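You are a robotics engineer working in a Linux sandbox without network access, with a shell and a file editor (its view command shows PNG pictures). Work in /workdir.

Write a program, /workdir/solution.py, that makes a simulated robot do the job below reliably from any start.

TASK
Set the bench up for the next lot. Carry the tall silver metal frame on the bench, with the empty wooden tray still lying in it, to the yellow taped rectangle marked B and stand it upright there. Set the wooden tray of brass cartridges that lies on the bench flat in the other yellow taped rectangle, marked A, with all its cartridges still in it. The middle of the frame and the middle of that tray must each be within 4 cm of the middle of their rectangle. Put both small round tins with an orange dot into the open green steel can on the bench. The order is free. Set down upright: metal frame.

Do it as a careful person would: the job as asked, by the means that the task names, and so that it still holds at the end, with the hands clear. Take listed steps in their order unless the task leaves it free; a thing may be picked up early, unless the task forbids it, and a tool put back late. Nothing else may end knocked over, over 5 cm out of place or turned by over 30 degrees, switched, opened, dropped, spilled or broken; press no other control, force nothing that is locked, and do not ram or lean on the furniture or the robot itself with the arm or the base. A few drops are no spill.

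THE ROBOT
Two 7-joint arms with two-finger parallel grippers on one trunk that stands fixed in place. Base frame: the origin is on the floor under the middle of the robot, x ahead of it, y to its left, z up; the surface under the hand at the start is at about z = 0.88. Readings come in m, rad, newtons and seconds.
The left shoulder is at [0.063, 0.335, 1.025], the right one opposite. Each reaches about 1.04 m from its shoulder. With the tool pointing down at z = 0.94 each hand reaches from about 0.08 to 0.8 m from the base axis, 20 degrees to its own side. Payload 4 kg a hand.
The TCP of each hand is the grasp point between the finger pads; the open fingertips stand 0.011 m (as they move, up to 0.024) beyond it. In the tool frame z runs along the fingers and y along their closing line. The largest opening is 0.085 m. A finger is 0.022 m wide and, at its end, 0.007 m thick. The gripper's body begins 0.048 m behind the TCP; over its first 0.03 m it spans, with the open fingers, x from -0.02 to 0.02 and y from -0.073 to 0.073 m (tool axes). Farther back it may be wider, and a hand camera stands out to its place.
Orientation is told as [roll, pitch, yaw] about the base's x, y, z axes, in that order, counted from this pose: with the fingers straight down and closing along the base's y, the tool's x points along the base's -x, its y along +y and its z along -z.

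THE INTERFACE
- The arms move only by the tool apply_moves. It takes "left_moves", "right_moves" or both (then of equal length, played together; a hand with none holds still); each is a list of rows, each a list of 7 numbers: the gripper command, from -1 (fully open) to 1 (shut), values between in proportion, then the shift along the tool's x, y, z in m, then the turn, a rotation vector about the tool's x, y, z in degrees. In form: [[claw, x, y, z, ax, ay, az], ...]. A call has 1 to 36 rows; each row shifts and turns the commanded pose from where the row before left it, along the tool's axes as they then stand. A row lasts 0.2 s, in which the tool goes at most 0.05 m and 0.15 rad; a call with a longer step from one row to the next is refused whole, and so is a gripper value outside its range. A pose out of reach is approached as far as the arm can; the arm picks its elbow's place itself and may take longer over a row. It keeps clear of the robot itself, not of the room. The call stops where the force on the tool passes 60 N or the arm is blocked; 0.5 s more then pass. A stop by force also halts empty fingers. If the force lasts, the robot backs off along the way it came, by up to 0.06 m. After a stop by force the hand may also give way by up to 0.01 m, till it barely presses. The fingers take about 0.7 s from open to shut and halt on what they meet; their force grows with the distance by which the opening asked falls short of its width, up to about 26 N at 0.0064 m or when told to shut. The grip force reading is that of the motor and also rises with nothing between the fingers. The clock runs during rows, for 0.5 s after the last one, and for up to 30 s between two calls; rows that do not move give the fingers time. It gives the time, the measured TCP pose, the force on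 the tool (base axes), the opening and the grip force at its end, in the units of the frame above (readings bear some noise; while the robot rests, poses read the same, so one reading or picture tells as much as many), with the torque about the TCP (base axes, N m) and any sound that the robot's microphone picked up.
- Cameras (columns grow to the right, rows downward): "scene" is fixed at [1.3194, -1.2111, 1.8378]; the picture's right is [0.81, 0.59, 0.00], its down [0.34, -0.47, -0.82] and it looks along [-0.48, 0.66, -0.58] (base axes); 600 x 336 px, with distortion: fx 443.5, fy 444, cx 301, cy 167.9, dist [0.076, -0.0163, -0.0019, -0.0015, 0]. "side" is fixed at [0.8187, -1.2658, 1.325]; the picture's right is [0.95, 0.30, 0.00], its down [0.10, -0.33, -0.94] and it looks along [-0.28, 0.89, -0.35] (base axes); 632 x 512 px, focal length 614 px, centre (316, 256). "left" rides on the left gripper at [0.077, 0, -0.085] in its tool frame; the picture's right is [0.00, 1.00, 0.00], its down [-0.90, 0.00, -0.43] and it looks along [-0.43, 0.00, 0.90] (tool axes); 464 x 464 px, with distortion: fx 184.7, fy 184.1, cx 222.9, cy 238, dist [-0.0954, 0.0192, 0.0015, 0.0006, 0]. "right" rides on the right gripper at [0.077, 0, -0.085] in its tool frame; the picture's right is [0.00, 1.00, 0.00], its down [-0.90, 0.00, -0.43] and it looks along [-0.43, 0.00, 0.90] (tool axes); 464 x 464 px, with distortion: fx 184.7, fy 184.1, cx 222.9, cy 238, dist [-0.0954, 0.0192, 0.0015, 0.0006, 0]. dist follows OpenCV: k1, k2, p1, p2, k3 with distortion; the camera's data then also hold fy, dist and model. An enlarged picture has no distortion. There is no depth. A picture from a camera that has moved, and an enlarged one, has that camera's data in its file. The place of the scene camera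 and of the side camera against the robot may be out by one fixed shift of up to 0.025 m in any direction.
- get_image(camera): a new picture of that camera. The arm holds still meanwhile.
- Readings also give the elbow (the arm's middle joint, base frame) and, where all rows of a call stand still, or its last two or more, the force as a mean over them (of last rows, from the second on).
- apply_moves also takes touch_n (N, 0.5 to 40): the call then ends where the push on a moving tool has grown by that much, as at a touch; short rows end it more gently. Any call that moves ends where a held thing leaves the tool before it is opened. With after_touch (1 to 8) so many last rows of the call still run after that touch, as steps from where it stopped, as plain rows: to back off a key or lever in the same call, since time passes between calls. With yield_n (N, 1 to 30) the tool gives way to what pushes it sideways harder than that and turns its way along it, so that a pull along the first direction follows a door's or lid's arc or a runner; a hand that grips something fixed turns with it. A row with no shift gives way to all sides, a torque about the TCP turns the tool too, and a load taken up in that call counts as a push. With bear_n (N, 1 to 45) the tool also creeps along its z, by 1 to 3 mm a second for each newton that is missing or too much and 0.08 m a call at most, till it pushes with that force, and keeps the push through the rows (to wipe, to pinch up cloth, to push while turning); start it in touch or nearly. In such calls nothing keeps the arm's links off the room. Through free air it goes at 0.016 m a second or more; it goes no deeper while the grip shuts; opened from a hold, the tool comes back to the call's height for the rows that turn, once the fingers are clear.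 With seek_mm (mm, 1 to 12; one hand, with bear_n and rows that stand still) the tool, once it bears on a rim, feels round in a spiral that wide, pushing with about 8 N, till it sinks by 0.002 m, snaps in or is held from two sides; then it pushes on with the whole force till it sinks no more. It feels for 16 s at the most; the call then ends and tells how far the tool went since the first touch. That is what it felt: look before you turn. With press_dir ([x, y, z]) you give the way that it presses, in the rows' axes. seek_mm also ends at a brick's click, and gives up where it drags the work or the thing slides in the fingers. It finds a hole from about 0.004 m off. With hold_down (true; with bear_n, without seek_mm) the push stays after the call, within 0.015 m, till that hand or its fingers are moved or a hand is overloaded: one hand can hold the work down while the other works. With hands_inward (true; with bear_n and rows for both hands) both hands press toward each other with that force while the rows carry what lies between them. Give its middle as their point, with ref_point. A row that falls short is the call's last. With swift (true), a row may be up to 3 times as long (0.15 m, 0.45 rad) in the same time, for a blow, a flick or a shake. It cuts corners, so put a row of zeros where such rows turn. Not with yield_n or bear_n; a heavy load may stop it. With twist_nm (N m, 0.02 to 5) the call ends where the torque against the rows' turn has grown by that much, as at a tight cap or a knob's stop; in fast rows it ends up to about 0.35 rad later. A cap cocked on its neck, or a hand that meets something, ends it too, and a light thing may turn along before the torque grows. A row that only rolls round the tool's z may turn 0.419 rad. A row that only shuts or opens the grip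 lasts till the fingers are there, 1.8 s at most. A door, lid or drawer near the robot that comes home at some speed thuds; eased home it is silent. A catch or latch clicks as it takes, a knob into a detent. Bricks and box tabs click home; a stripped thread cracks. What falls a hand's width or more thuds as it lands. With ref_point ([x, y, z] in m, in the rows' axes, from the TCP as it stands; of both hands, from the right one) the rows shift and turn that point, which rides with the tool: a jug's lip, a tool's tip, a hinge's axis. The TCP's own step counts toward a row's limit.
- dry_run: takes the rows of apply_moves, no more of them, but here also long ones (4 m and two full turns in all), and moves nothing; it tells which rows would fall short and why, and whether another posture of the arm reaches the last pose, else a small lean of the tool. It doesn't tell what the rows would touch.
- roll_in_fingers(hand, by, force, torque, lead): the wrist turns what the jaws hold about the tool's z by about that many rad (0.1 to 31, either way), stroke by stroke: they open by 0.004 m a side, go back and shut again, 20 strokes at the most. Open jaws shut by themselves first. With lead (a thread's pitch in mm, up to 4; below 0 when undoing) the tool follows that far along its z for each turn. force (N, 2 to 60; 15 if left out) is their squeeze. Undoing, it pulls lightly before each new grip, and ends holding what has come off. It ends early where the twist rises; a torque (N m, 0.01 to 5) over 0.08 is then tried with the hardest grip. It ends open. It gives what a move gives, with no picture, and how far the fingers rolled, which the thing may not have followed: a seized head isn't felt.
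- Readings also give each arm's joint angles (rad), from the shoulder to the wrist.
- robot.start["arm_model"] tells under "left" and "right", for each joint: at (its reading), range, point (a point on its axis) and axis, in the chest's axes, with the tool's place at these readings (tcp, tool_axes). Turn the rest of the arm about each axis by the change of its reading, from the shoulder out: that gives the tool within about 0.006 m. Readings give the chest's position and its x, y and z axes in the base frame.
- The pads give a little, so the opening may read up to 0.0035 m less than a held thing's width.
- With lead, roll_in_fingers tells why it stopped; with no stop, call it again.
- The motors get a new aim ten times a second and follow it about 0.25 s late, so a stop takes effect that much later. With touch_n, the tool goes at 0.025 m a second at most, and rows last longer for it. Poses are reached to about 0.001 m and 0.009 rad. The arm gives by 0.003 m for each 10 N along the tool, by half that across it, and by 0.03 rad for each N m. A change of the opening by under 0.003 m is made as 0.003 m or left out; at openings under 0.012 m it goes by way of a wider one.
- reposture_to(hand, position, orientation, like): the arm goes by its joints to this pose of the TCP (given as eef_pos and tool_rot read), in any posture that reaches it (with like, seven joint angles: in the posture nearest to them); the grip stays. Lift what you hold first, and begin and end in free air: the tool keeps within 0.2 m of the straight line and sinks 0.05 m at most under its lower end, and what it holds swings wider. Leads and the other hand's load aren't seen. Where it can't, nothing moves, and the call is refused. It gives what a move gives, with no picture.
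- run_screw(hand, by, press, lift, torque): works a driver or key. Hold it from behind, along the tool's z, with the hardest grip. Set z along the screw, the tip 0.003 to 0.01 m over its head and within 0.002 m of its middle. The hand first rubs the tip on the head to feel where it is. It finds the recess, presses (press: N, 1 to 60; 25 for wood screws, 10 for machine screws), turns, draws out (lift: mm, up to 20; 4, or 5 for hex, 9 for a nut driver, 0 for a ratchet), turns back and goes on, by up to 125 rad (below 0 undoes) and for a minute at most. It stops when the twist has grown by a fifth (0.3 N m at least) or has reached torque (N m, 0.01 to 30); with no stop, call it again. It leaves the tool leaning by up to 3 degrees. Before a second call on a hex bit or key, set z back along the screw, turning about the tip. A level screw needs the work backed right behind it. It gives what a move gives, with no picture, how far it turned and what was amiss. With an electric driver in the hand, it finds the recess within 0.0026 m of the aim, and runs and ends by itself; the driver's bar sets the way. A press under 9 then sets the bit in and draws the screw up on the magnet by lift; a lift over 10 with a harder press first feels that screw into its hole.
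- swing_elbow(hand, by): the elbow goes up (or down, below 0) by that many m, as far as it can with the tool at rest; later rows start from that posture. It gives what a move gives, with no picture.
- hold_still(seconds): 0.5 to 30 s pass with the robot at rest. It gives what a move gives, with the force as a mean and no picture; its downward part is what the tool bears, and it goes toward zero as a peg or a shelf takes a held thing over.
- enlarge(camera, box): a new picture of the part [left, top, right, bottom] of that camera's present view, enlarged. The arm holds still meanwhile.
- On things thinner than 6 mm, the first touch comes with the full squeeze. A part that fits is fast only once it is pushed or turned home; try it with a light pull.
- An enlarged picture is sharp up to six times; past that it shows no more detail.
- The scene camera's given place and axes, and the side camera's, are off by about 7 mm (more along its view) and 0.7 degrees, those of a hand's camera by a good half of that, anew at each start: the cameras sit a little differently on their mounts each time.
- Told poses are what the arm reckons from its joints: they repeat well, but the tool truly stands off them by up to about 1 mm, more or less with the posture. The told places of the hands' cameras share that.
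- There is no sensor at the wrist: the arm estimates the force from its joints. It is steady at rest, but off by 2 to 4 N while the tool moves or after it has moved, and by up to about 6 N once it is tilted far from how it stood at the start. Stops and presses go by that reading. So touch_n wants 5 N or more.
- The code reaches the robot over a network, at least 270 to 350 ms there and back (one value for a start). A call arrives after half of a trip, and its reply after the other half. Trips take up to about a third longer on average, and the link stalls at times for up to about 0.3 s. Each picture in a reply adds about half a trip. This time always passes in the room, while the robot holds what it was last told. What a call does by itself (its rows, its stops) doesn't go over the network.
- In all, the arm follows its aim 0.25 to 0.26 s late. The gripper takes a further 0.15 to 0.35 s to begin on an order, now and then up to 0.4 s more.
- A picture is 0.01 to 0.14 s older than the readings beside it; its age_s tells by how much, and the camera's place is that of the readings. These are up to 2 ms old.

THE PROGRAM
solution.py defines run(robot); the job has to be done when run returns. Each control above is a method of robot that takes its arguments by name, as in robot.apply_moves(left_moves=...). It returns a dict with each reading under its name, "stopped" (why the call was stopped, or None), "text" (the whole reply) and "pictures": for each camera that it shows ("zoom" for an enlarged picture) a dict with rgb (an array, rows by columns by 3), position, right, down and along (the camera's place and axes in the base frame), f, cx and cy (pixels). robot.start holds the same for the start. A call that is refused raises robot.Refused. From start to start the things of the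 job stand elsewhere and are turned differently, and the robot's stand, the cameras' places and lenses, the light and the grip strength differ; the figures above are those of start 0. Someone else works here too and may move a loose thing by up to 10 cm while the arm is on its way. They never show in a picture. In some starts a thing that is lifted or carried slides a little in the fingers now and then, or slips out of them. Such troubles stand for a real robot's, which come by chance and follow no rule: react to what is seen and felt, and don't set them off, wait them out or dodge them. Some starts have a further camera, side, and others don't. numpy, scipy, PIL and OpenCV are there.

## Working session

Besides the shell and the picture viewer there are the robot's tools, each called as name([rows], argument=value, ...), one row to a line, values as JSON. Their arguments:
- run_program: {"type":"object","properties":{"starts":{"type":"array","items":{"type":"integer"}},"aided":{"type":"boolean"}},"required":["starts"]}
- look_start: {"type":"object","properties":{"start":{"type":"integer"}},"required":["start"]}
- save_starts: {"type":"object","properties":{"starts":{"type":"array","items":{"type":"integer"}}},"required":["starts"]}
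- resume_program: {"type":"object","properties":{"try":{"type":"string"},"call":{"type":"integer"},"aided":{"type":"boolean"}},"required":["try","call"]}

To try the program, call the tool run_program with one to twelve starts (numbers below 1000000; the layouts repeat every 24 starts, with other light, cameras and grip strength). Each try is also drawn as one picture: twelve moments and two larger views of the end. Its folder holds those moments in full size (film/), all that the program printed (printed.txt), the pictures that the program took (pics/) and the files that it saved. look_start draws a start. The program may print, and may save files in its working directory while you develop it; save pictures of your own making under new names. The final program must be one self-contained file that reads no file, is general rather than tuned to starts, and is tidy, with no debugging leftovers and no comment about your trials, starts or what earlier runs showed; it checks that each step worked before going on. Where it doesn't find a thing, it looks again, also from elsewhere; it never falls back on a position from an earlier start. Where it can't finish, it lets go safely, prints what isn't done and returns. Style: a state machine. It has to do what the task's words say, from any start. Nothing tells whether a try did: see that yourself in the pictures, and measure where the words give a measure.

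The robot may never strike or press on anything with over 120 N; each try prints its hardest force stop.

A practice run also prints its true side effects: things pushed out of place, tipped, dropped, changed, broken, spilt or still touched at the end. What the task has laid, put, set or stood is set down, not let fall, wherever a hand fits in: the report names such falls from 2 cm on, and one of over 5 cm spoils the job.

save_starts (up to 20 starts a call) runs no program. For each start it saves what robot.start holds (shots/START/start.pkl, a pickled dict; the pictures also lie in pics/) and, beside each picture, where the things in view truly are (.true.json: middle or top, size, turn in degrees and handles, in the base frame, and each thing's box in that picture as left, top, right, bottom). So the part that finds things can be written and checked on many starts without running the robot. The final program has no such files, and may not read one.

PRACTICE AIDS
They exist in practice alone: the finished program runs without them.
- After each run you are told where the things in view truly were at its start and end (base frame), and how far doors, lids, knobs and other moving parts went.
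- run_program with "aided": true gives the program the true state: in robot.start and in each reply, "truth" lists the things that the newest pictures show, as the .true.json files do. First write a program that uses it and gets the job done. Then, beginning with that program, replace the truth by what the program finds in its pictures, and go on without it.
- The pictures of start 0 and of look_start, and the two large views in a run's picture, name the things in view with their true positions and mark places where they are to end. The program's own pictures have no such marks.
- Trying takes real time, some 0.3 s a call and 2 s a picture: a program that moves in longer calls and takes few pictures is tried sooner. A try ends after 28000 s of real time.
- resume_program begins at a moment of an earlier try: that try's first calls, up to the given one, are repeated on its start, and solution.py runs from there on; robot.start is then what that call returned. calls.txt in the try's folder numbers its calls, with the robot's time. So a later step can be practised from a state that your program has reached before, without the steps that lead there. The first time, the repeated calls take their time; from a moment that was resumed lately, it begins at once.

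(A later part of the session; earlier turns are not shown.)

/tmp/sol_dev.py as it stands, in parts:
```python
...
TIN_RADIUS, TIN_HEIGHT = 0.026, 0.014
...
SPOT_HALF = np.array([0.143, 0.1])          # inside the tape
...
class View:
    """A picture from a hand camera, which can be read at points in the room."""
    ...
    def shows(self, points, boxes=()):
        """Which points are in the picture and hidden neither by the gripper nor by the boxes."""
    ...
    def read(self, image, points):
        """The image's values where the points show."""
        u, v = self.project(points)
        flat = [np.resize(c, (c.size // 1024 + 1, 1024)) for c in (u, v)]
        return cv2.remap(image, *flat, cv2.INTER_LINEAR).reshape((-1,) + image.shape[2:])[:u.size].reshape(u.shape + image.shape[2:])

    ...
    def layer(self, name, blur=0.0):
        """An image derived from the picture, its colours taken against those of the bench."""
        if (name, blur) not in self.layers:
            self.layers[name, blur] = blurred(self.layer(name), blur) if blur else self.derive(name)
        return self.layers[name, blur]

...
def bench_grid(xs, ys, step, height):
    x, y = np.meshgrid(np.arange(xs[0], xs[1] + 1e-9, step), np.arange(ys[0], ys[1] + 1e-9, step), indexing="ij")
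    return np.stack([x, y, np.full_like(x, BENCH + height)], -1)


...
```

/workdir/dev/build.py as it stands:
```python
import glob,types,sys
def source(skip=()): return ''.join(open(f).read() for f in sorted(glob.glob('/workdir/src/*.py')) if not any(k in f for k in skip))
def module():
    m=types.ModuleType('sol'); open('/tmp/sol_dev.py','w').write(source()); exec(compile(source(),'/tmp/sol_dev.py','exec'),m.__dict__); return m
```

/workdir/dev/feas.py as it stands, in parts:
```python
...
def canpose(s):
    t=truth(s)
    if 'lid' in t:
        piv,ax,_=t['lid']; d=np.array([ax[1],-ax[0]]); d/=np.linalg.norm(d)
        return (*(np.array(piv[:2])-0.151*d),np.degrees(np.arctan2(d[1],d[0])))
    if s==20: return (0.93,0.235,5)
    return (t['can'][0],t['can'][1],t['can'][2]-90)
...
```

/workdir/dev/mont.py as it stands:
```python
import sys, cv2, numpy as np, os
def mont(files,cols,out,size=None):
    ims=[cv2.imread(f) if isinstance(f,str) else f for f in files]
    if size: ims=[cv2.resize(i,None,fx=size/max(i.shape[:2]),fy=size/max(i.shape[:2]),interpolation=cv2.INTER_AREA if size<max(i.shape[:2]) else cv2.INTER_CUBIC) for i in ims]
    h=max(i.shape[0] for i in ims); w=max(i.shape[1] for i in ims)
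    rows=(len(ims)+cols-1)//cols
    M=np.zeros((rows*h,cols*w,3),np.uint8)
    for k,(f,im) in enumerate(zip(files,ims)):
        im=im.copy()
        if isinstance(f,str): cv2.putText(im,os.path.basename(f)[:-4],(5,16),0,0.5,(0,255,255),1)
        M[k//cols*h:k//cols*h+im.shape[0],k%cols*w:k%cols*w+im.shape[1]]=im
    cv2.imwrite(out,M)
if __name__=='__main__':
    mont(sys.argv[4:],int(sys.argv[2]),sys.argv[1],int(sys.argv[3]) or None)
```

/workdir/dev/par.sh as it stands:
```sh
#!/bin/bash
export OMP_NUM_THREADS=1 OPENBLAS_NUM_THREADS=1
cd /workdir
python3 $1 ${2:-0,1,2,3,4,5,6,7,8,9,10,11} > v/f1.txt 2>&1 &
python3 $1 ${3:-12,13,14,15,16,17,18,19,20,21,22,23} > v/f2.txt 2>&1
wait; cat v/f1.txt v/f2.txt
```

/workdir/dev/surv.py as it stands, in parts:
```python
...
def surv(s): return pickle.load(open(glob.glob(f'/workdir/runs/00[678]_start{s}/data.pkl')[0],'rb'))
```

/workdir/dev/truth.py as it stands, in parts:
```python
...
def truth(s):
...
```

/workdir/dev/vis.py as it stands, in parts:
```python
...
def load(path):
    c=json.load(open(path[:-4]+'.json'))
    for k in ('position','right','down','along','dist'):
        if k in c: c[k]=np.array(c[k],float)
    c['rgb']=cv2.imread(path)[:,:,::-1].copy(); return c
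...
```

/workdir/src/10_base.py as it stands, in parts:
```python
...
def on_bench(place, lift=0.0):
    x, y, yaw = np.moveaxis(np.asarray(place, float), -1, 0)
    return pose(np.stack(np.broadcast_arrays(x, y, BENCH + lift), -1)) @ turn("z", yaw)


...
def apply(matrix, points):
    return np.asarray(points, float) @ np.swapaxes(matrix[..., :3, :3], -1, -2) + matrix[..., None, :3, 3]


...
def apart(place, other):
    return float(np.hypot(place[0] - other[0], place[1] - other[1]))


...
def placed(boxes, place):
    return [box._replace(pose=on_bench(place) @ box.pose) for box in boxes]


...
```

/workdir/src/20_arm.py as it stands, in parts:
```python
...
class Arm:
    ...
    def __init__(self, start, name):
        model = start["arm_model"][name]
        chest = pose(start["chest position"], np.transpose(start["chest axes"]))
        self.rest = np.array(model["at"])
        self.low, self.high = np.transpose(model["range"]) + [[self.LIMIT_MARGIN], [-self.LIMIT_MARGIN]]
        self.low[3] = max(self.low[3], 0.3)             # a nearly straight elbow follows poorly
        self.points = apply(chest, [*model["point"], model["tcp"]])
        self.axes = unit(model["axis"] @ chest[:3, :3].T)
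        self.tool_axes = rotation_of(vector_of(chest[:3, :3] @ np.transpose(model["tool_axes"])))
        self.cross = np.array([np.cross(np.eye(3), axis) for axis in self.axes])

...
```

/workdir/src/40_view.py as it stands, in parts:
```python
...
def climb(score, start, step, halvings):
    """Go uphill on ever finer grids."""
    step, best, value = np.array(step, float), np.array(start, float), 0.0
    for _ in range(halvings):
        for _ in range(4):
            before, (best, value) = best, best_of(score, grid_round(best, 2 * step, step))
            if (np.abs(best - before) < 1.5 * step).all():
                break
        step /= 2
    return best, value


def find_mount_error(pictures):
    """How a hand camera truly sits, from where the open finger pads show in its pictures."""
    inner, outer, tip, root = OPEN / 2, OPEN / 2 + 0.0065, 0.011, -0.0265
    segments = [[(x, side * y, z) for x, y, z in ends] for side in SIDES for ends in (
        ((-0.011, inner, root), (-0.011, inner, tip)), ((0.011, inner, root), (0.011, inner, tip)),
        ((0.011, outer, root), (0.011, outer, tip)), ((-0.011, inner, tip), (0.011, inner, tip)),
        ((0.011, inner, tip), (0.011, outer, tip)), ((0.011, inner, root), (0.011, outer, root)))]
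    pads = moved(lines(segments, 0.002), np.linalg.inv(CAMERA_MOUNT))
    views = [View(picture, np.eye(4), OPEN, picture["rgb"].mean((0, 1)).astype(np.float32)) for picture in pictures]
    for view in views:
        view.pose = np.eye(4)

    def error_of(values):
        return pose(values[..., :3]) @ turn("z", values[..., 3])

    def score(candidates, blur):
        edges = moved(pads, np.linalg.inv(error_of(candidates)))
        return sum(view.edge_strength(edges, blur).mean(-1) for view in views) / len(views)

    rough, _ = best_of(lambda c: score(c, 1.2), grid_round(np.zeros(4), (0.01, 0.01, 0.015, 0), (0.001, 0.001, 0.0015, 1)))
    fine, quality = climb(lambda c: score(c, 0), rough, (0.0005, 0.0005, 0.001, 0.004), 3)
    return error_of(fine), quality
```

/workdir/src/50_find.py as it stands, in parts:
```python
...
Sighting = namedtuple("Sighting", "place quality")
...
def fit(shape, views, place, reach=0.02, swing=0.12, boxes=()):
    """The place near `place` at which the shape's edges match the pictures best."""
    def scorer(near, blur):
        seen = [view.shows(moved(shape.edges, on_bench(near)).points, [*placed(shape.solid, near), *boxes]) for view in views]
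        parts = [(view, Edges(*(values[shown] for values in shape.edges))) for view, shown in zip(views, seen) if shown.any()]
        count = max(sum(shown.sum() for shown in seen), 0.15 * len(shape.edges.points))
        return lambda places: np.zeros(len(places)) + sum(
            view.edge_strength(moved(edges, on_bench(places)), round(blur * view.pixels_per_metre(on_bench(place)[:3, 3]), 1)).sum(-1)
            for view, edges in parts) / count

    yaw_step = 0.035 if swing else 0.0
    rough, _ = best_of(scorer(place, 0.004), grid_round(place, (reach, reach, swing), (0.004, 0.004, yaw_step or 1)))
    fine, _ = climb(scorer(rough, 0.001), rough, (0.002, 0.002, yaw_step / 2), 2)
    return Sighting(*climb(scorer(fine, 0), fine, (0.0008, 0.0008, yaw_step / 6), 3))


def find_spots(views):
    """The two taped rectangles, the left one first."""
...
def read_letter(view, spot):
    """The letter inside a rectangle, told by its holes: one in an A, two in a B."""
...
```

```bash
cd /workdir; sed -i 's/if s==20: return (0.93,0.235,5)/if s==20: return (0.958,0.271,6.5)/' dev/feas.py; cat >> src/50_find.py <<'E'


def tin_candidates(views, boxes, near=None, reach=0.0):
    """Places with a warm dot in a grey disc of a tin's size, the likeliest first."""
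    step = 0.002
    points = (bench_grid((0.25, 1.1), (-0.75, 0.9), step, TIN_HEIGHT) if near is None else
              bench_grid(near[0] + np.array([-1, 1]) * (reach + 0.04), near[1] + np.array([-1, 1]) * (reach + 0.04), step, TIN_HEIGHT))
    offsets = np.stack(np.meshgrid(*[np.arange(-12, 13) * step] * 2, indexing="ij"), -1)
    radius, sector = np.linalg.norm(offsets, axis=2), (np.arctan2(offsets[..., 1], offsets[..., 0]) // (np.pi / 3)) % 6

    def mean_over(image, mask):
        return cv2.filter2D(image, -1, mask / mask.sum())

    response = np.zeros(points.shape[:2], np.float32)
    for view in views:
        warmth = view.read(view.layer("warmth"), points)
        round_it = np.array([mean_over(warmth, (radius > 0.015) & (radius < 0.023) & (sector == k)) for k in range(6)])
        contrast = mean_over(warmth, radius < 0.007) - round_it.max(0) - np.maximum(round_it.mean(0) - 0.08, 0)
        response = np.maximum(response, contrast * view.shows(points, boxes))
    peaks = (response == cv2.dilate(response, np.ones((19, 19)))) & (response > 0.025)
    found = [Sighting(np.array([*points[cell][:2], 0]), float(response[cell])) for cell in zip(*np.nonzero(peaks))]
    return sorted(found, key=lambda sighting: -sighting.quality)
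E
cat > dev/t_tin.py <<'E'
import sys,time; sys.path.insert(0,'/workdir/dev')
from build import module; from truth import *; from feas import canpose
m=module(); M=pickle.load(open('/workdir/dev/mounts.pkl','rb'))
def pl(p): return np.array([p[0],p[1],np.radians(p[2]) if len(p)>2 else 0])
for s in map(int,sys.argv[1].split(',')):
    d=surv(s); t=truth(s); t0=time.time()
    V=[m.View(d['views'][k][1],M[s,h],0.085) for k,h in enumerate(('left','right'))]
    Z=[m.View(d['views'][3+k][1],M[s,h],0.085,V[k].white) for k,h in enumerate(('left','right'))]
    bx=m.placed(m.FRAME_HULL,pl(t['frame']))+m.placed([m.CAN_BODY,m.CAN_LID],pl(canpose(s)))+m.placed(m.TRAY,pl(t['tray']))
    C=m.tin_candidates(V,bx); r=[]
    for c in C[:5]:
        e=min(m.apart(c.place,x) for x in t['tins']); f=m.fit(m.TIN_SHAPE,V,c.place,0.008,0,bx)
        r.append('%s%.2f/%.2f'%('*' if e<0.02 else '(%.2f,%.2f)'%tuple(c.place[:2]),c.quality,f.quality))
    sp=m.find_spots(V)
    print(s,len(C),*r,[m.read_letter(z,p) for z in Z for p in sp],'%.0fs'%(time.time()-t0))
E
dev/par.sh dev/t_tin.py; python3 dev/t_can.py 20
```

```text
/tmp/sol_dev.py:677: RuntimeWarning: invalid value encountered in scalar divide
  axes = [step_k * np.arange(-round(reach_k / step_k), round(reach_k / step_k) + 1) for reach_k, step_k in zip(reach, step)]
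Traceback (most recent call last):
  File "/workdir/dev/t_tin.py", line 12, in <module>
    e=min(m.apart(c.place,x) for x in t['tins']); f=m.fit(m.TIN_SHAPE,V,c.place,0.008,0,bx)
                                                    ~~~~~^^^^^^^^^^^^^^^^^^^^^^^^^^^^^^^^^^
  File "/tmp/sol_dev.py", line 778, in fit
    fine, _ = climb(scorer(rough, 0.001), rough, (0.002, 0.002, yaw_step / 2), 2)
              ~~~~~^^^^^^^^^^^^^^^^^^^^^^^^^^^^^^^^^^^^^^^^^^^^^^^^^^^^^^^^^^^^^^
  File "/tmp/sol_dev.py", line 691, in climb
    before, (best, value) = best, best_of(score, grid_round(best, 2 * step, step))
                                                 ~~~~~~~~~~^^^^^^^^^^^^^^^^^^^^^^
  File "/tmp/sol_dev.py", line 677, in grid_round
    axes = [step_k * np.arange(-round(reach_k / step_k), round(reach_k / step_k) + 1) for reach_k, step_k in zip(reach, step)]
                                ~~~~~^^^^^^^^^^^^^^^^^^
ValueError: cannot convert float NaN to integer
/tmp/sol_dev.py:677: RuntimeWarning: invalid value encountered in scalar divide
  axes = [step_k * np.arange(-round(reach_k / step_k), round(reach_k / step_k) + 1) for reach_k, step_k in zip(reach, step)]
Traceback (most recent call last):
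  File "/workdir/dev/t_tin.py", line 12, in <module>
    e=min(m.apart(c.place,x) for x in t['tins']); f=m.fit(m.TIN_SHAPE,V,c.place,0.008,0,bx)
                                                    ~~~~~^^^^^^^^^^^^^^^^^^^^^^^^^^^^^^^^^^
  File "/tmp/sol_dev.py", line 778, in fit
    fine, _ = climb(scorer(rough, 0.001), rough, (0.002, 0.002, yaw_step / 2), 2)
              ~~~~~^^^^^^^^^^^^^^^^^^^^^^^^^^^^^^^^^^^^^^^^^^^^^^^^^^^^^^^^^^^^^^
  File "/tmp/sol_dev.py", line 691, in climb
    before, (best, value) = best, best_of(score, grid_round(best, 2 * step, step))
                                                 ~~~~~~~~~~^^^^^^^^^^^^^^^^^^^^^^
  File "/tmp/sol_dev.py", line 677, in grid_round
    axes = [step_k * np.arange(-round(reach_k / step_k), round(reach_k / step_k) + 1) for reach_k, step_k in zip(reach, step)]
                                ~~~~~^^^^^^^^^^^^^^^^^^
ValueError: cannot convert float NaN to integer
20 0 room [0.0007 0.0663] drop 0.028 loc [ 0.019 -0.007] z [ 0.63 -0.12 -0.77] x [ 0.52 -0.66  0.54] q0 [ 0.31  1.14  1.88  0.65 -2.01  1.48  0.98] dev 0.000 True 3s
20 1 room [0.0018 0.0662] drop 0.030 loc [ 0.015 -0.008] z [ 0.62 -0.13 -0.77] x [ 0.53 -0.65  0.54] q0 [ 0.27  1.18  1.83  0.51  1.16 -1.22 -2.18] dev 0.000 True 3s
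```

```bash
cd /workdir; python3 - <<'E'
p='src/40_view.py'; s=open(p).read()
s=s.replace('''    axes = [step_k * np.arange(-round(reach_k / step_k), round(reach_k / step_k) + 1) for reach_k, step_k in zip(reach, step)]
''','''    counts = np.round(np.divide(reach, np.maximum(step, 1e-9)))
    axes = [size * np.arange(-count, count + 1) for size, count in zip(step, counts)]
''').replace('(np.abs(best - before) < 1.5 * step).all()','(np.abs(best - before) <= 1.5 * step).all()').replace('(0.001, 0.001, 0.0015, 1)','(0.001, 0.001, 0.0015, 0)')
open(p,'w').write(s)
p='src/50_find.py'; s=open(p).read()
s=s.replace('yaw_step or 1','yaw_step')
open(p,'w').write(s)
p='src/20_arm.py'; s=open(p).read()
s=s.replace("        self.low[3] = max(self.low[3], 0.3)             # a nearly straight elbow follows poorly\n","")
open(p,'w').write(s)
E
dev/par.sh dev/t_tin.py; dev/par.sh dev/t_can.py 20,7 19,10
```

```text
0 36 (1.10,-0.54)0.60/0.36 (1.10,-0.64)0.48/0.15 *0.47/0.57 *0.46/0.55 (0.75,0.82)0.30/0.24 [None, None, None, None] 1s
1 41 *0.47/0.43 *0.36/0.61 (0.80,0.88)0.25/0.28 (0.74,0.18)0.17/-0.04 (0.79,-0.09)0.16/-0.05 [None, None, None, None] 1s
2 71 (1.10,-0.49)0.82/0.20 *0.41/0.51 (0.74,0.88)0.39/0.28 *0.29/0.79 (1.08,-0.57)0.25/0.22 [None, None, None, None] 1s
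3 41 *0.54/0.38 *0.50/0.47 (0.81,0.83)0.35/0.27 (0.94,0.68)0.17/0.15 (0.73,-0.14)0.17/-0.05 [None, None, None, None] 1s
4 41 *0.51/0.48 *0.51/0.52 (0.81,0.88)0.23/0.31 (0.86,-0.04)0.18/0.06 (0.78,-0.04)0.18/-0.01 [None, None, None, None] 1s
5 49 (1.10,-0.48)0.79/0.17 *0.39/0.53 (0.74,0.88)0.34/0.26 (1.08,0.81)0.25/0.01 *0.22/0.75 [None, None, None, None] 1s
6 41 *0.56/0.35 *0.50/0.68 (0.66,-0.25)0.18/0.15 (0.77,-0.03)0.18/0.08 (0.79,-0.24)0.17/0.07 [None, None, None, None] 1s
7 61 (1.10,-0.48)0.66/0.29 *0.46/0.63 *0.45/0.69 (0.75,0.88)0.34/0.27 (0.65,-0.08)0.21/0.12 [None, None, None, None] 1s
8 40 *0.48/0.43 *0.43/0.56 (0.80,0.88)0.38/0.30 (0.80,0.18)0.17/0.01 (0.70,0.18)0.17/0.04 [None, None, None, None] 1s
9 43 (1.10,-0.49)0.58/0.31 *0.50/0.55 (1.10,-0.59)0.45/0.21 *0.36/0.66 (0.75,0.87)0.35/0.22 [None, None, None, None] 1s
10 43 *0.49/0.43 *0.43/0.50 (0.81,0.88)0.25/0.30 (0.65,-0.30)0.19/0.06 (0.69,0.18)0.16/0.53 [None, None, None, None] 1s
11 33 *0.58/0.42 *0.49/0.50 (0.72,0.23)0.20/-0.04 (0.68,0.01)0.20/0.17 (0.84,0.02)0.19/0.07 [None, None, None, None] 1s
12 34 (0.25,0.51)0.54/0.35 *0.43/0.54 *0.42/0.40 (0.25,0.81)0.40/0.18 (0.85,0.87)0.26/0.25 [None, None, None, None] 1s
13 34 *0.48/0.44 *0.28/0.74 (0.65,-0.26)0.17/0.07 (0.80,-0.03)0.16/0.07 (0.76,0.01)0.16/0.07 [None, None, None, None] 1s
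14 44 *0.51/0.39 *0.32/0.58 (0.71,0.01)0.20/-0.00 (0.78,-0.04)0.18/0.09 (0.76,0.23)0.18/0.01 [None, None, None, None] 1s
15 50 (1.10,-0.64)0.68/0.16 *0.56/0.47 (1.10,-0.55)0.55/0.21 (0.74,0.82)0.41/0.29 (0.60,0.13)0.22/0.17 [None, None, None, None] 1s
16 39 *0.57/0.56 *0.56/0.45 (0.81,0.88)0.33/0.16 (0.76,-0.04)0.22/0.06 (0.65,-0.30)0.21/0.05 [None, None, None, None] 1s
17 40 (1.10,-0.48)0.81/0.32 *0.54/0.51 *0.36/0.60 (0.74,0.87)0.33/0.23 (0.67,-0.10)0.20/0.04 [None, None, None, None] 1s
18 46 (0.25,0.51)0.73/0.41 *0.51/0.30 *0.51/0.47 (0.25,0.82)0.42/0.28 (0.85,0.88)0.28/0.33 [None, None, None, None] 1s
19 49 *0.56/0.57 *0.51/0.72 (0.81,0.88)0.44/0.30 (0.68,-0.09)0.21/0.13 (0.78,-0.03)0.21/0.06 [None, None, None, None] 1s
20 36 (0.25,0.82)0.69/0.23 *0.48/0.46 *0.47/0.61 (0.25,0.51)0.44/0.33 (0.86,0.88)0.34/0.32 [None, None, None, None] 1s
21 40 *0.44/0.45 *0.41/0.50 (0.80,0.87)0.34/0.29 (0.65,-0.29)0.15/0.10 (0.88,-0.03)0.15/0.15 [None, None, None, None] 1s
22 46 *0.56/0.42 (0.51,0.57)0.55/0.20 *0.49/0.48 (0.81,0.88)0.35/0.30 (0.72,-0.09)0.19/0.04 [None, None, None, None] 1s
23 54 *0.54/0.53 *0.51/0.49 (0.75,0.88)0.34/0.25 (1.08,-0.57)0.23/0.25 (0.66,-0.30)0.20/0.06 [None, None, None, None] 1s
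20 0 room [0.0015 0.0683] drop 0.022 loc [ 0.029 -0.01 ] z [ 0.64 -0.12 -0.76] x [ 0.55 -0.61  0.56] q0 [ 0.22  1.06  1.2   0.39 -1.35  1.09  0.92] dev 0.000 True 3s
20 1 room [0.0022 0.07  ] drop 0.023 loc [ 0.011 -0.01 ] z [ 0.59 -0.13 -0.79] x [ 0.56 -0.63  0.53] q0 [ 0.19  1.06  1.15  0.34 -1.3   1.12  0.91] dev 0.000 True 3s
7 0 room [0.0037 0.0064] drop 0.017 loc [0.063 0.036] z [ 0.03 -0.39 -0.92] x [ 0.67 -0.68  0.31] q0 [-0.5   1.12 -1.82  0.68  1.07  1.53  0.51] dev 0.000 True 2s
7 1 room [0.0038 0.0052] drop 0.019 loc [0.016 0.036] z [ 0.16 -0.39 -0.9 ] x [ 0.62 -0.67  0.4 ] q0 [-0.51  1.13 -1.83  0.7  -2.06 -1.5  -2.63] dev 0.000 True 3s
19 0 room [-0.0003  0.0005] drop 0.031 loc [ 0.055 -0.043] z [ 0.2   0.45 -0.87] x [0.57 0.67 0.48] q0 [ 0.49  1.1   1.76  0.35  2.08 -1.53  2.47] dev 0.000 True 3s
19 1 room [-0.0003  0.0005] drop 0.031 loc [ 0.055 -0.043] z [ 0.2   0.45 -0.87] x [0.57 0.67 0.48] q0 [ 0.51  1.09  1.74  0.34  2.07 -1.54  2.46] dev 0.000 True 3s
10 0 room [0.0027 0.004 ] drop 0.019 loc [0.064 0.038] z [ 0.07 -0.41 -0.91] x [ 0.67 -0.66  0.34] q0 [-0.32  1.11 -1.72  0.44  1.07  1.53  0.57] dev 0.000 True 2s
10 1 room [0.0026 0.0046] drop 0.025 loc [0.068 0.035] z [ 0.06 -0.4  -0.91] x [ 0.69 -0.65  0.33] q0 [-0.35  1.1  -1.67  0.49  1.01  1.47  0.54] dev 0.000 True 3s
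```

```bash
cd /workdir; python3 - <<'E'
import sys,time; sys.path.insert(0,'/workdir/dev')
from build import module; from truth import *; import cv2
from mont import mont
m=module(); M=pickle.load(open('/workdir/dev/mounts.pkl','rb')); ims=[]
for s in (0,7,15,16):
    d=surv(s); V=[m.View(d['views'][k][1],M[s,h],0.085) for k,h in enumerate(('left','right'))]
    z=m.View(d['views'][4][1],M[s,'right'],0.085,V[1].white)
    for spot in m.find_spots(V):
        inside = m.bench_grid(*(m.SPOT_HALF[:, None] - 0.003) * [-1, 1], 0.0007, -m.BENCH)
        light = z.read(z.layer("light"), m.apply(m.on_bench(spot), inside))
        ims.append(cv2.cvtColor(np.clip(light*180,0,255).astype(np.uint8)[:130,-130:],cv2.COLOR_GRAY2BGR))
mont(ims,8,'v/c.png',200)
E
```

```text
(no output)
```

View /workdir/v/c.png

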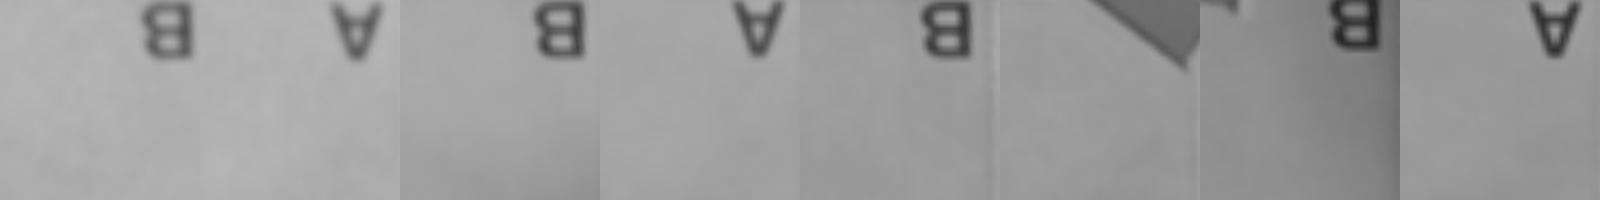

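```bash
cd /workdir; ls -la . src dev; wc -l src/*.py; cat src/10_base.py
```

```text
.:
total 44
drwxr-xr-x  9 agent agent 4096 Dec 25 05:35 .
drwxr-xr-x 22 root  root  4096 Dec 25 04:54 ..
drwxr-xr-x  2 agent agent 4096 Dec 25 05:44 dev
drwxr-xr-x  2 agent agent 4096 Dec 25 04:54 pics
drwxr-xr-x 29 agent agent 4096 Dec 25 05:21 runs
drwxr-xr-x 34 agent agent 4096 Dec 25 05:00 shots
-rw-r--r--  1 agent agent 6336 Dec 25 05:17 solution.py
drwxr-xr-x  2 agent agent 4096 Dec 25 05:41 src
drwxr-xr-x  3 agent agent 4096 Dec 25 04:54 start0
drwxr-xr-x  2 agent agent 4096 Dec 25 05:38 v

dev:
total 100
drwxr-xr-x 2 agent agent 4096 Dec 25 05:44 .
drwxr-xr-x 9 agent agent 4096 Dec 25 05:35 ..
-rw-r--r-- 1 agent agent  315 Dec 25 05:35 build.py
-rw-r--r-- 1 agent agent 1306 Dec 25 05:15 col.py
-rw-r--r-- 1 agent agent  912 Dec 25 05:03 e1.py
-rw-r--r-- 1 agent agent 2000 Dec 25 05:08 e2.py
-rw-r--r-- 1 agent agent 2553 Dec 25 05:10 e3.py
-rw-r--r-- 1 agent agent 1001 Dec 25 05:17 e4.py
-rw-r--r-- 1 agent agent 2903 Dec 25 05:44 feas.py
-rw-r--r-- 1 agent agent 2229 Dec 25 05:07 kin.py
-rw-r--r-- 1 agent agent  822 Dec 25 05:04 mont.py
-rw-r--r-- 1 agent agent 8101 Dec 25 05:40 mounts.pkl
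-rw-r--r-- 1 agent agent  831 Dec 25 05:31 ov.py
-rwxr-xr-x 1 agent agent  230 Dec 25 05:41 par.sh
-rw-r--r-- 1 agent agent  120 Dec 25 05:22 surv.py
-rw-r--r-- 1 agent agent 1059 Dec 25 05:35 t_can.py
-rw-r--r-- 1 agent agent 2199 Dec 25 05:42 t_dims.py
-rw-r--r-- 1 agent agent 1019 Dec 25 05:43 t_find.py
-rw-r--r-- 1 agent agent  759 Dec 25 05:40 t_mount.py
-rw-r--r-- 1 agent agent 2126 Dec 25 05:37 t_plan.py
-rw-r--r-- 1 agent agent 1026 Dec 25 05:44 t_tin.py
-rw-r--r-- 1 agent agent  872 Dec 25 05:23 truth.py
-rw-r--r-- 1 agent agent 1137 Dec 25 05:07 vis.py
-rw-r--r-- 1 agent agent 3106 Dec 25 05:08 xlib.py

src:
total 72
drwxr-xr-x 2 agent agent 4096 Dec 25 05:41 .
drwxr-xr-x 9 agent agent 4096 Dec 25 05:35 ..
-rw-r--r-- 1 agent agent 8762 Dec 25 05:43 10_base.py
-rw-r--r-- 1 agent agent 8463 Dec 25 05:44 20_arm.py
-rw-r--r-- 1 agent agent 6181 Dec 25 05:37 25_handling.py
-rw-r--r-- 1 agent agent 4712 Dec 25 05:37 30_plan.py
-rw-r--r-- 1 agent agent 8945 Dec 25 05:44 40_view.py
-rw-r--r-- 1 agent agent 8548 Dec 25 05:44 50_find.py
  195 src/10_base.py
  154 src/20_arm.py
  114 src/25_handling.py
   83 src/30_plan.py
  173 src/40_view.py
  146 src/50_find.py
  865 total
"""Set the bench up for the next lot.

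A state machine surveys the bench with the hand cameras, chooses a piece of work that is still open,
does it and surveys again, until the pictures show that everything is in place.
Lengths are in metres and angles in radians; a place on the bench is (x, y, yaw).
"""
from collections import namedtuple
from itertools import product

import cv2
import numpy as np
from scipy.spatial.transform import Rotation

BENCH = 0.88                # height of the bench top; the models below count their heights from it
OPEN = 0.085                # largest opening of a gripper
TIN_RADIUS, TIN_HEIGHT = 0.026, 0.014
TRAY_HALF = np.array([0.073, 0.125, 0.0135])
TRAY_WALL = 0.004
SLOT_PITCH = 0.0215
BLOCK_HEIGHT = 0.301        # middle of the block that joins the frame's side plates at the top
CAN_HALF_LENGTH, CAN_HALF_WIDTH, CAN_RIM, CAN_FLOOR = 0.145, 0.075, 0.181, 0.003
SPOT_HALF = np.array([0.143, 0.1])          # inside the tape
TAPE_WIDTH = 0.014


class Setback(Exception):
    """A step did not work out."""


# --------------------------------------------------------------------------------------------- poses

def pose(position=(0, 0, 0), rotation=np.eye(3)):
    """4 x 4 matrices from positions and rotation matrices; leading axes broadcast."""
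    position, rotation = np.asarray(position, float), np.asarray(rotation, float)
    result = np.zeros(np.broadcast_shapes(position.shape[:-1], rotation.shape[:-2]) + (4, 4))
    result[..., :3, :3], result[..., :3, 3], result[..., 3, 3] = rotation, position, 1
    return result


def rotation_of(vector):
    vector = np.asarray(vector, float)
    return Rotation.from_rotvec(vector.reshape(-1, 3)).as_matrix().reshape(vector.shape + (3,))


def vector_of(rotation):
    return Rotation.from_matrix(rotation.reshape(-1, 3, 3)).as_rotvec().reshape(rotation.shape[:-1])


def turn(axis, angle):
    return pose(rotation=rotation_of(np.multiply.outer(angle, np.eye(3)["xyz".index(axis)])))


def on_bench(place, lift=0.0):
    x, y, yaw = np.moveaxis(np.asarray(place, float), -1, 0)
    return pose(np.stack(np.broadcast_arrays(x, y, BENCH + lift), -1)) @ turn("z", yaw)


def tool_pose(position, along, camera_side):
    """The fingers point along `along`; the camera lies toward `camera_side`."""
    z = unit(along)
    x = unit(camera_side - z * np.dot(camera_side, z))
    return pose(position, np.stack([x, np.cross(z, x), z], 1))


def drawn_back(tool, distance):
    """Tool poses that lie these distances back along the fingers."""
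    return tool @ pose(np.multiply.outer(distance, [0, 0, -1]))


def apply(matrix, points):
    return np.asarray(points, float) @ np.swapaxes(matrix[..., :3, :3], -1, -2) + matrix[..., None, :3, 3]


def unit(vector):
    return np.asarray(vector, float) / np.linalg.norm(vector, axis=-1, keepdims=True)


def heading(azimuth, elevation=0.0):
    return np.array([np.cos(azimuth) * np.cos(elevation), np.sin(azimuth) * np.cos(elevation), np.sin(elevation)])


def wrap(angle, period=2 * np.pi):
    return (angle + period / 2) % period - period / 2


def apart(place, other):
    return float(np.hypot(place[0] - other[0], place[1] - other[1]))


def polyline(corners, steps):
    """Points along straight legs, `steps` to a leg, with both ends."""
    legs = [np.linspace(a, b, steps, endpoint=False) for a, b in zip(corners[:-1], corners[1:])]
    return np.concatenate(legs + [np.array(corners[-1:], float)])


# -------------------------------------------------------------------------------------------- models

Box = namedtuple("Box", "pose half radius", defaults=[0.0])


def span(x, y, z, within=np.eye(4)):
    """The box between these pairs of bounds."""
    bounds = np.sort(np.array([x, y, z], float))
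    return Box(within @ pose(bounds.mean(1)), (bounds[:, 1] - bounds[:, 0]) / 2)


def capsule(a, b, radius):
    a, b = np.asarray(a, float), np.asarray(b, float)
    return Box(tool_pose((a + b) / 2, b - a, [0.6, 0.7, 0.01]), np.array([0, 0, np.linalg.norm(b - a) / 2]), radius)


def placed(boxes, place):
    return [box._replace(pose=on_bench(place) @ box.pose) for box in boxes]


def distances(points, boxes):
    """Signed distance of each point from each box, along a new last axis."""
    inverse = np.linalg.inv([box.pose for box in boxes]).astype(np.float32)
    half = np.array([box.half for box in boxes], np.float32)
    flat = points.reshape(-1, 3).astype(np.float32)
    x, y, z = (np.abs(flat @ inverse[:, k, :3].T + inverse[:, k, 3]) - half[:, k] for k in range(3))
    outside = np.sqrt(np.maximum(x, 0) ** 2 + np.maximum(y, 0) ** 2 + np.maximum(z, 0) ** 2)
    inside = np.minimum(np.maximum(np.maximum(x, y), z), 0)
    radii = np.array([box.radius for box in boxes], np.float32)
    return (outside + inside - radii).reshape(points.shape[:-1] + (len(boxes),))


SIDES = (-1, 1)
TIN = [Box(pose([0, 0, 0.007]), np.array([0.015, 0.015, 0.0]), 0.009)]
TRAY = [Box(pose([0, 0, TRAY_HALF[2]]), TRAY_HALF)]
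FRAME_BLOCK = span((-0.046, 0.046), (-0.032, 0.032), (0.273, 0.329))
FRAME_ENDS = [span((0.06 * s, 0.078 * s), (-0.038, 0.038), (0.273, 0.329)) for s in SIDES]
FRAME_TRAY = Box(pose([0, 0, 0.0175]), TRAY_HALF)
FRAME = [FRAME_BLOCK, FRAME_TRAY, *FRAME_ENDS,
         *(span((0.078 * s, 0.082 * s), (-0.04, 0.04), (0.265, 0.33)) for s in SIDES),
         *(span((0.04 * s, 0.082 * s), (-0.066, 0.066), (0, 0.265)) for s in SIDES)]
FRAME_HULL = [span((-0.082, 0.082), (-0.066, 0.066), (0, 0.33)), FRAME_TRAY]

# The can's x points to its hinge. In the lid's axes, x runs to its free end and z toward the can.
LID_AXES = pose([0.151, 0, CAN_RIM]) @ turn("y", np.radians(-77))
CAN_BODY = span((-0.147, 0.147), (-0.077, 0.077), (0, CAN_RIM))
CAN_LID = span((0, 0.305), (-0.081, 0.081), (-0.008, 0.018), LID_AXES)
CAN_LID_FITTINGS = [span((0.295, 0.322), (-0.028, 0.028), (-0.005, 0.085), LID_AXES),
                    span((0.08, 0.22), (-0.012, 0.012), (-0.032, 0), LID_AXES)]
CAN = [CAN_BODY, CAN_LID, *CAN_LID_FITTINGS]
CAN_WALLS = [*(span((-0.2, 0.2), (CAN_HALF_WIDTH * s, 0.15 * s), (-0.1, CAN_RIM)) for s in SIDES),
             *(span((CAN_HALF_LENGTH * s, 0.2 * s), (-0.15, 0.15), (-0.1, CAN_RIM)) for s in SIDES)]

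# The fittings that stand round the work area, counted from the middle of the left-hand rectangle.
BENCH_AREA = ((-0.45, 0.33), (-0.83, 0.9))
BENCH_TOP = span(*BENCH_AREA, (-0.3, -0.015))
FITTINGS = [span((-0.16, 0.2), (0.33, 0.59), (0, 0.065)),           # foot of the scale
            span((-0.085, 0.2), (0.33, 0.59), (0, 0.092)),          # its platform
            span((0.19, 0.33), (0.35, 0.6), (0, 0.4)),              # its display
            span((-0.08, 0.33), (0.68, 0.95), (0, 0.3)),            # bottle and bin
            span((0.21, 0.29), (0.01, 0.09), (0, 0.15)),            # gauge
            span((0.22, 0.5), (-0.9, -0.36), (0, 0.55)),            # control panel
            span((0.4, 0.6), (-1.5, 1.5), (0, 1.5)),                # back wall
            span((-1.0, 0.6), (-1.3, -1.05), (-0.5, 1.5))]          # fence
TRUNK = [capsule((0, 0, 0.7), (0, 0, 2.0), 0.035),
         Box(pose([0.03, 0, 0.65]), np.array([0.13, 0.45, 0.1])),
         *(capsule((0.063, 0.335 * s, 0.7), (0.063, 0.335 * s, 1.0), 0.05) for s in SIDES)]


def fingertip_reach(width):
    """How far the fingertips stand beyond the TCP."""
    return 0.0235 - 0.0125 * (width / OPEN) ** 2.2


def hand_spheres(width):
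    """Spheres (x, y, z, radius) in tool axes that fill the gripper, its camera and the wrist."""
    tip, half = fingertip_reach(width), width / 2
    spheres = [(0.06, 0, -0.15, 0.02), (0.085, 0, -0.103, 0.021), (0.055, 0, -0.118, 0.012),
               (-0.04, 0, -0.096, 0.02), (-0.04, 0, -0.112, 0.02)]
    spheres += [(0, 0, z, 0.039) for z in np.arange(-0.11, -0.27, -0.025)]
    for side in SIDES:
        spheres += [(0, side * (half + 0.012), tip - 0.042, 0.015),
                    (0.06, side * 0.03, -0.15, 0.019), (0, side * 0.022, -0.078, 0.024)]
        for edge in SIDES:
            spheres += [(edge * 0.005, side * (half + 0.005), tip - 0.006, 0.007),
                        (edge * 0.005, side * (half + 0.006), tip - 0.02, 0.008)]
            link = np.linspace((half + 0.02, tip - 0.052), (0.057, -0.066 - 0.34 * width), 3)
            spheres += [(edge * 0.007, side * y, z, 0.013) for y, z in link]
    return np.array(spheres)


def tin_spheres(tin_in_tool):
    rim = [0.02 * heading(angle) for angle in np.arange(8) * np.pi / 4]
    return np.column_stack([apply(tin_in_tool, rim), np.full(8, 0.007)])


def outline_points(boxes):
    """Corners, edge middles and face middles of boxes."""
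    grid = np.array(list(product((-1, 0, 1), repeat=3)))
    return np.concatenate([apply(box.pose, grid * box.half) for box in boxes])
```

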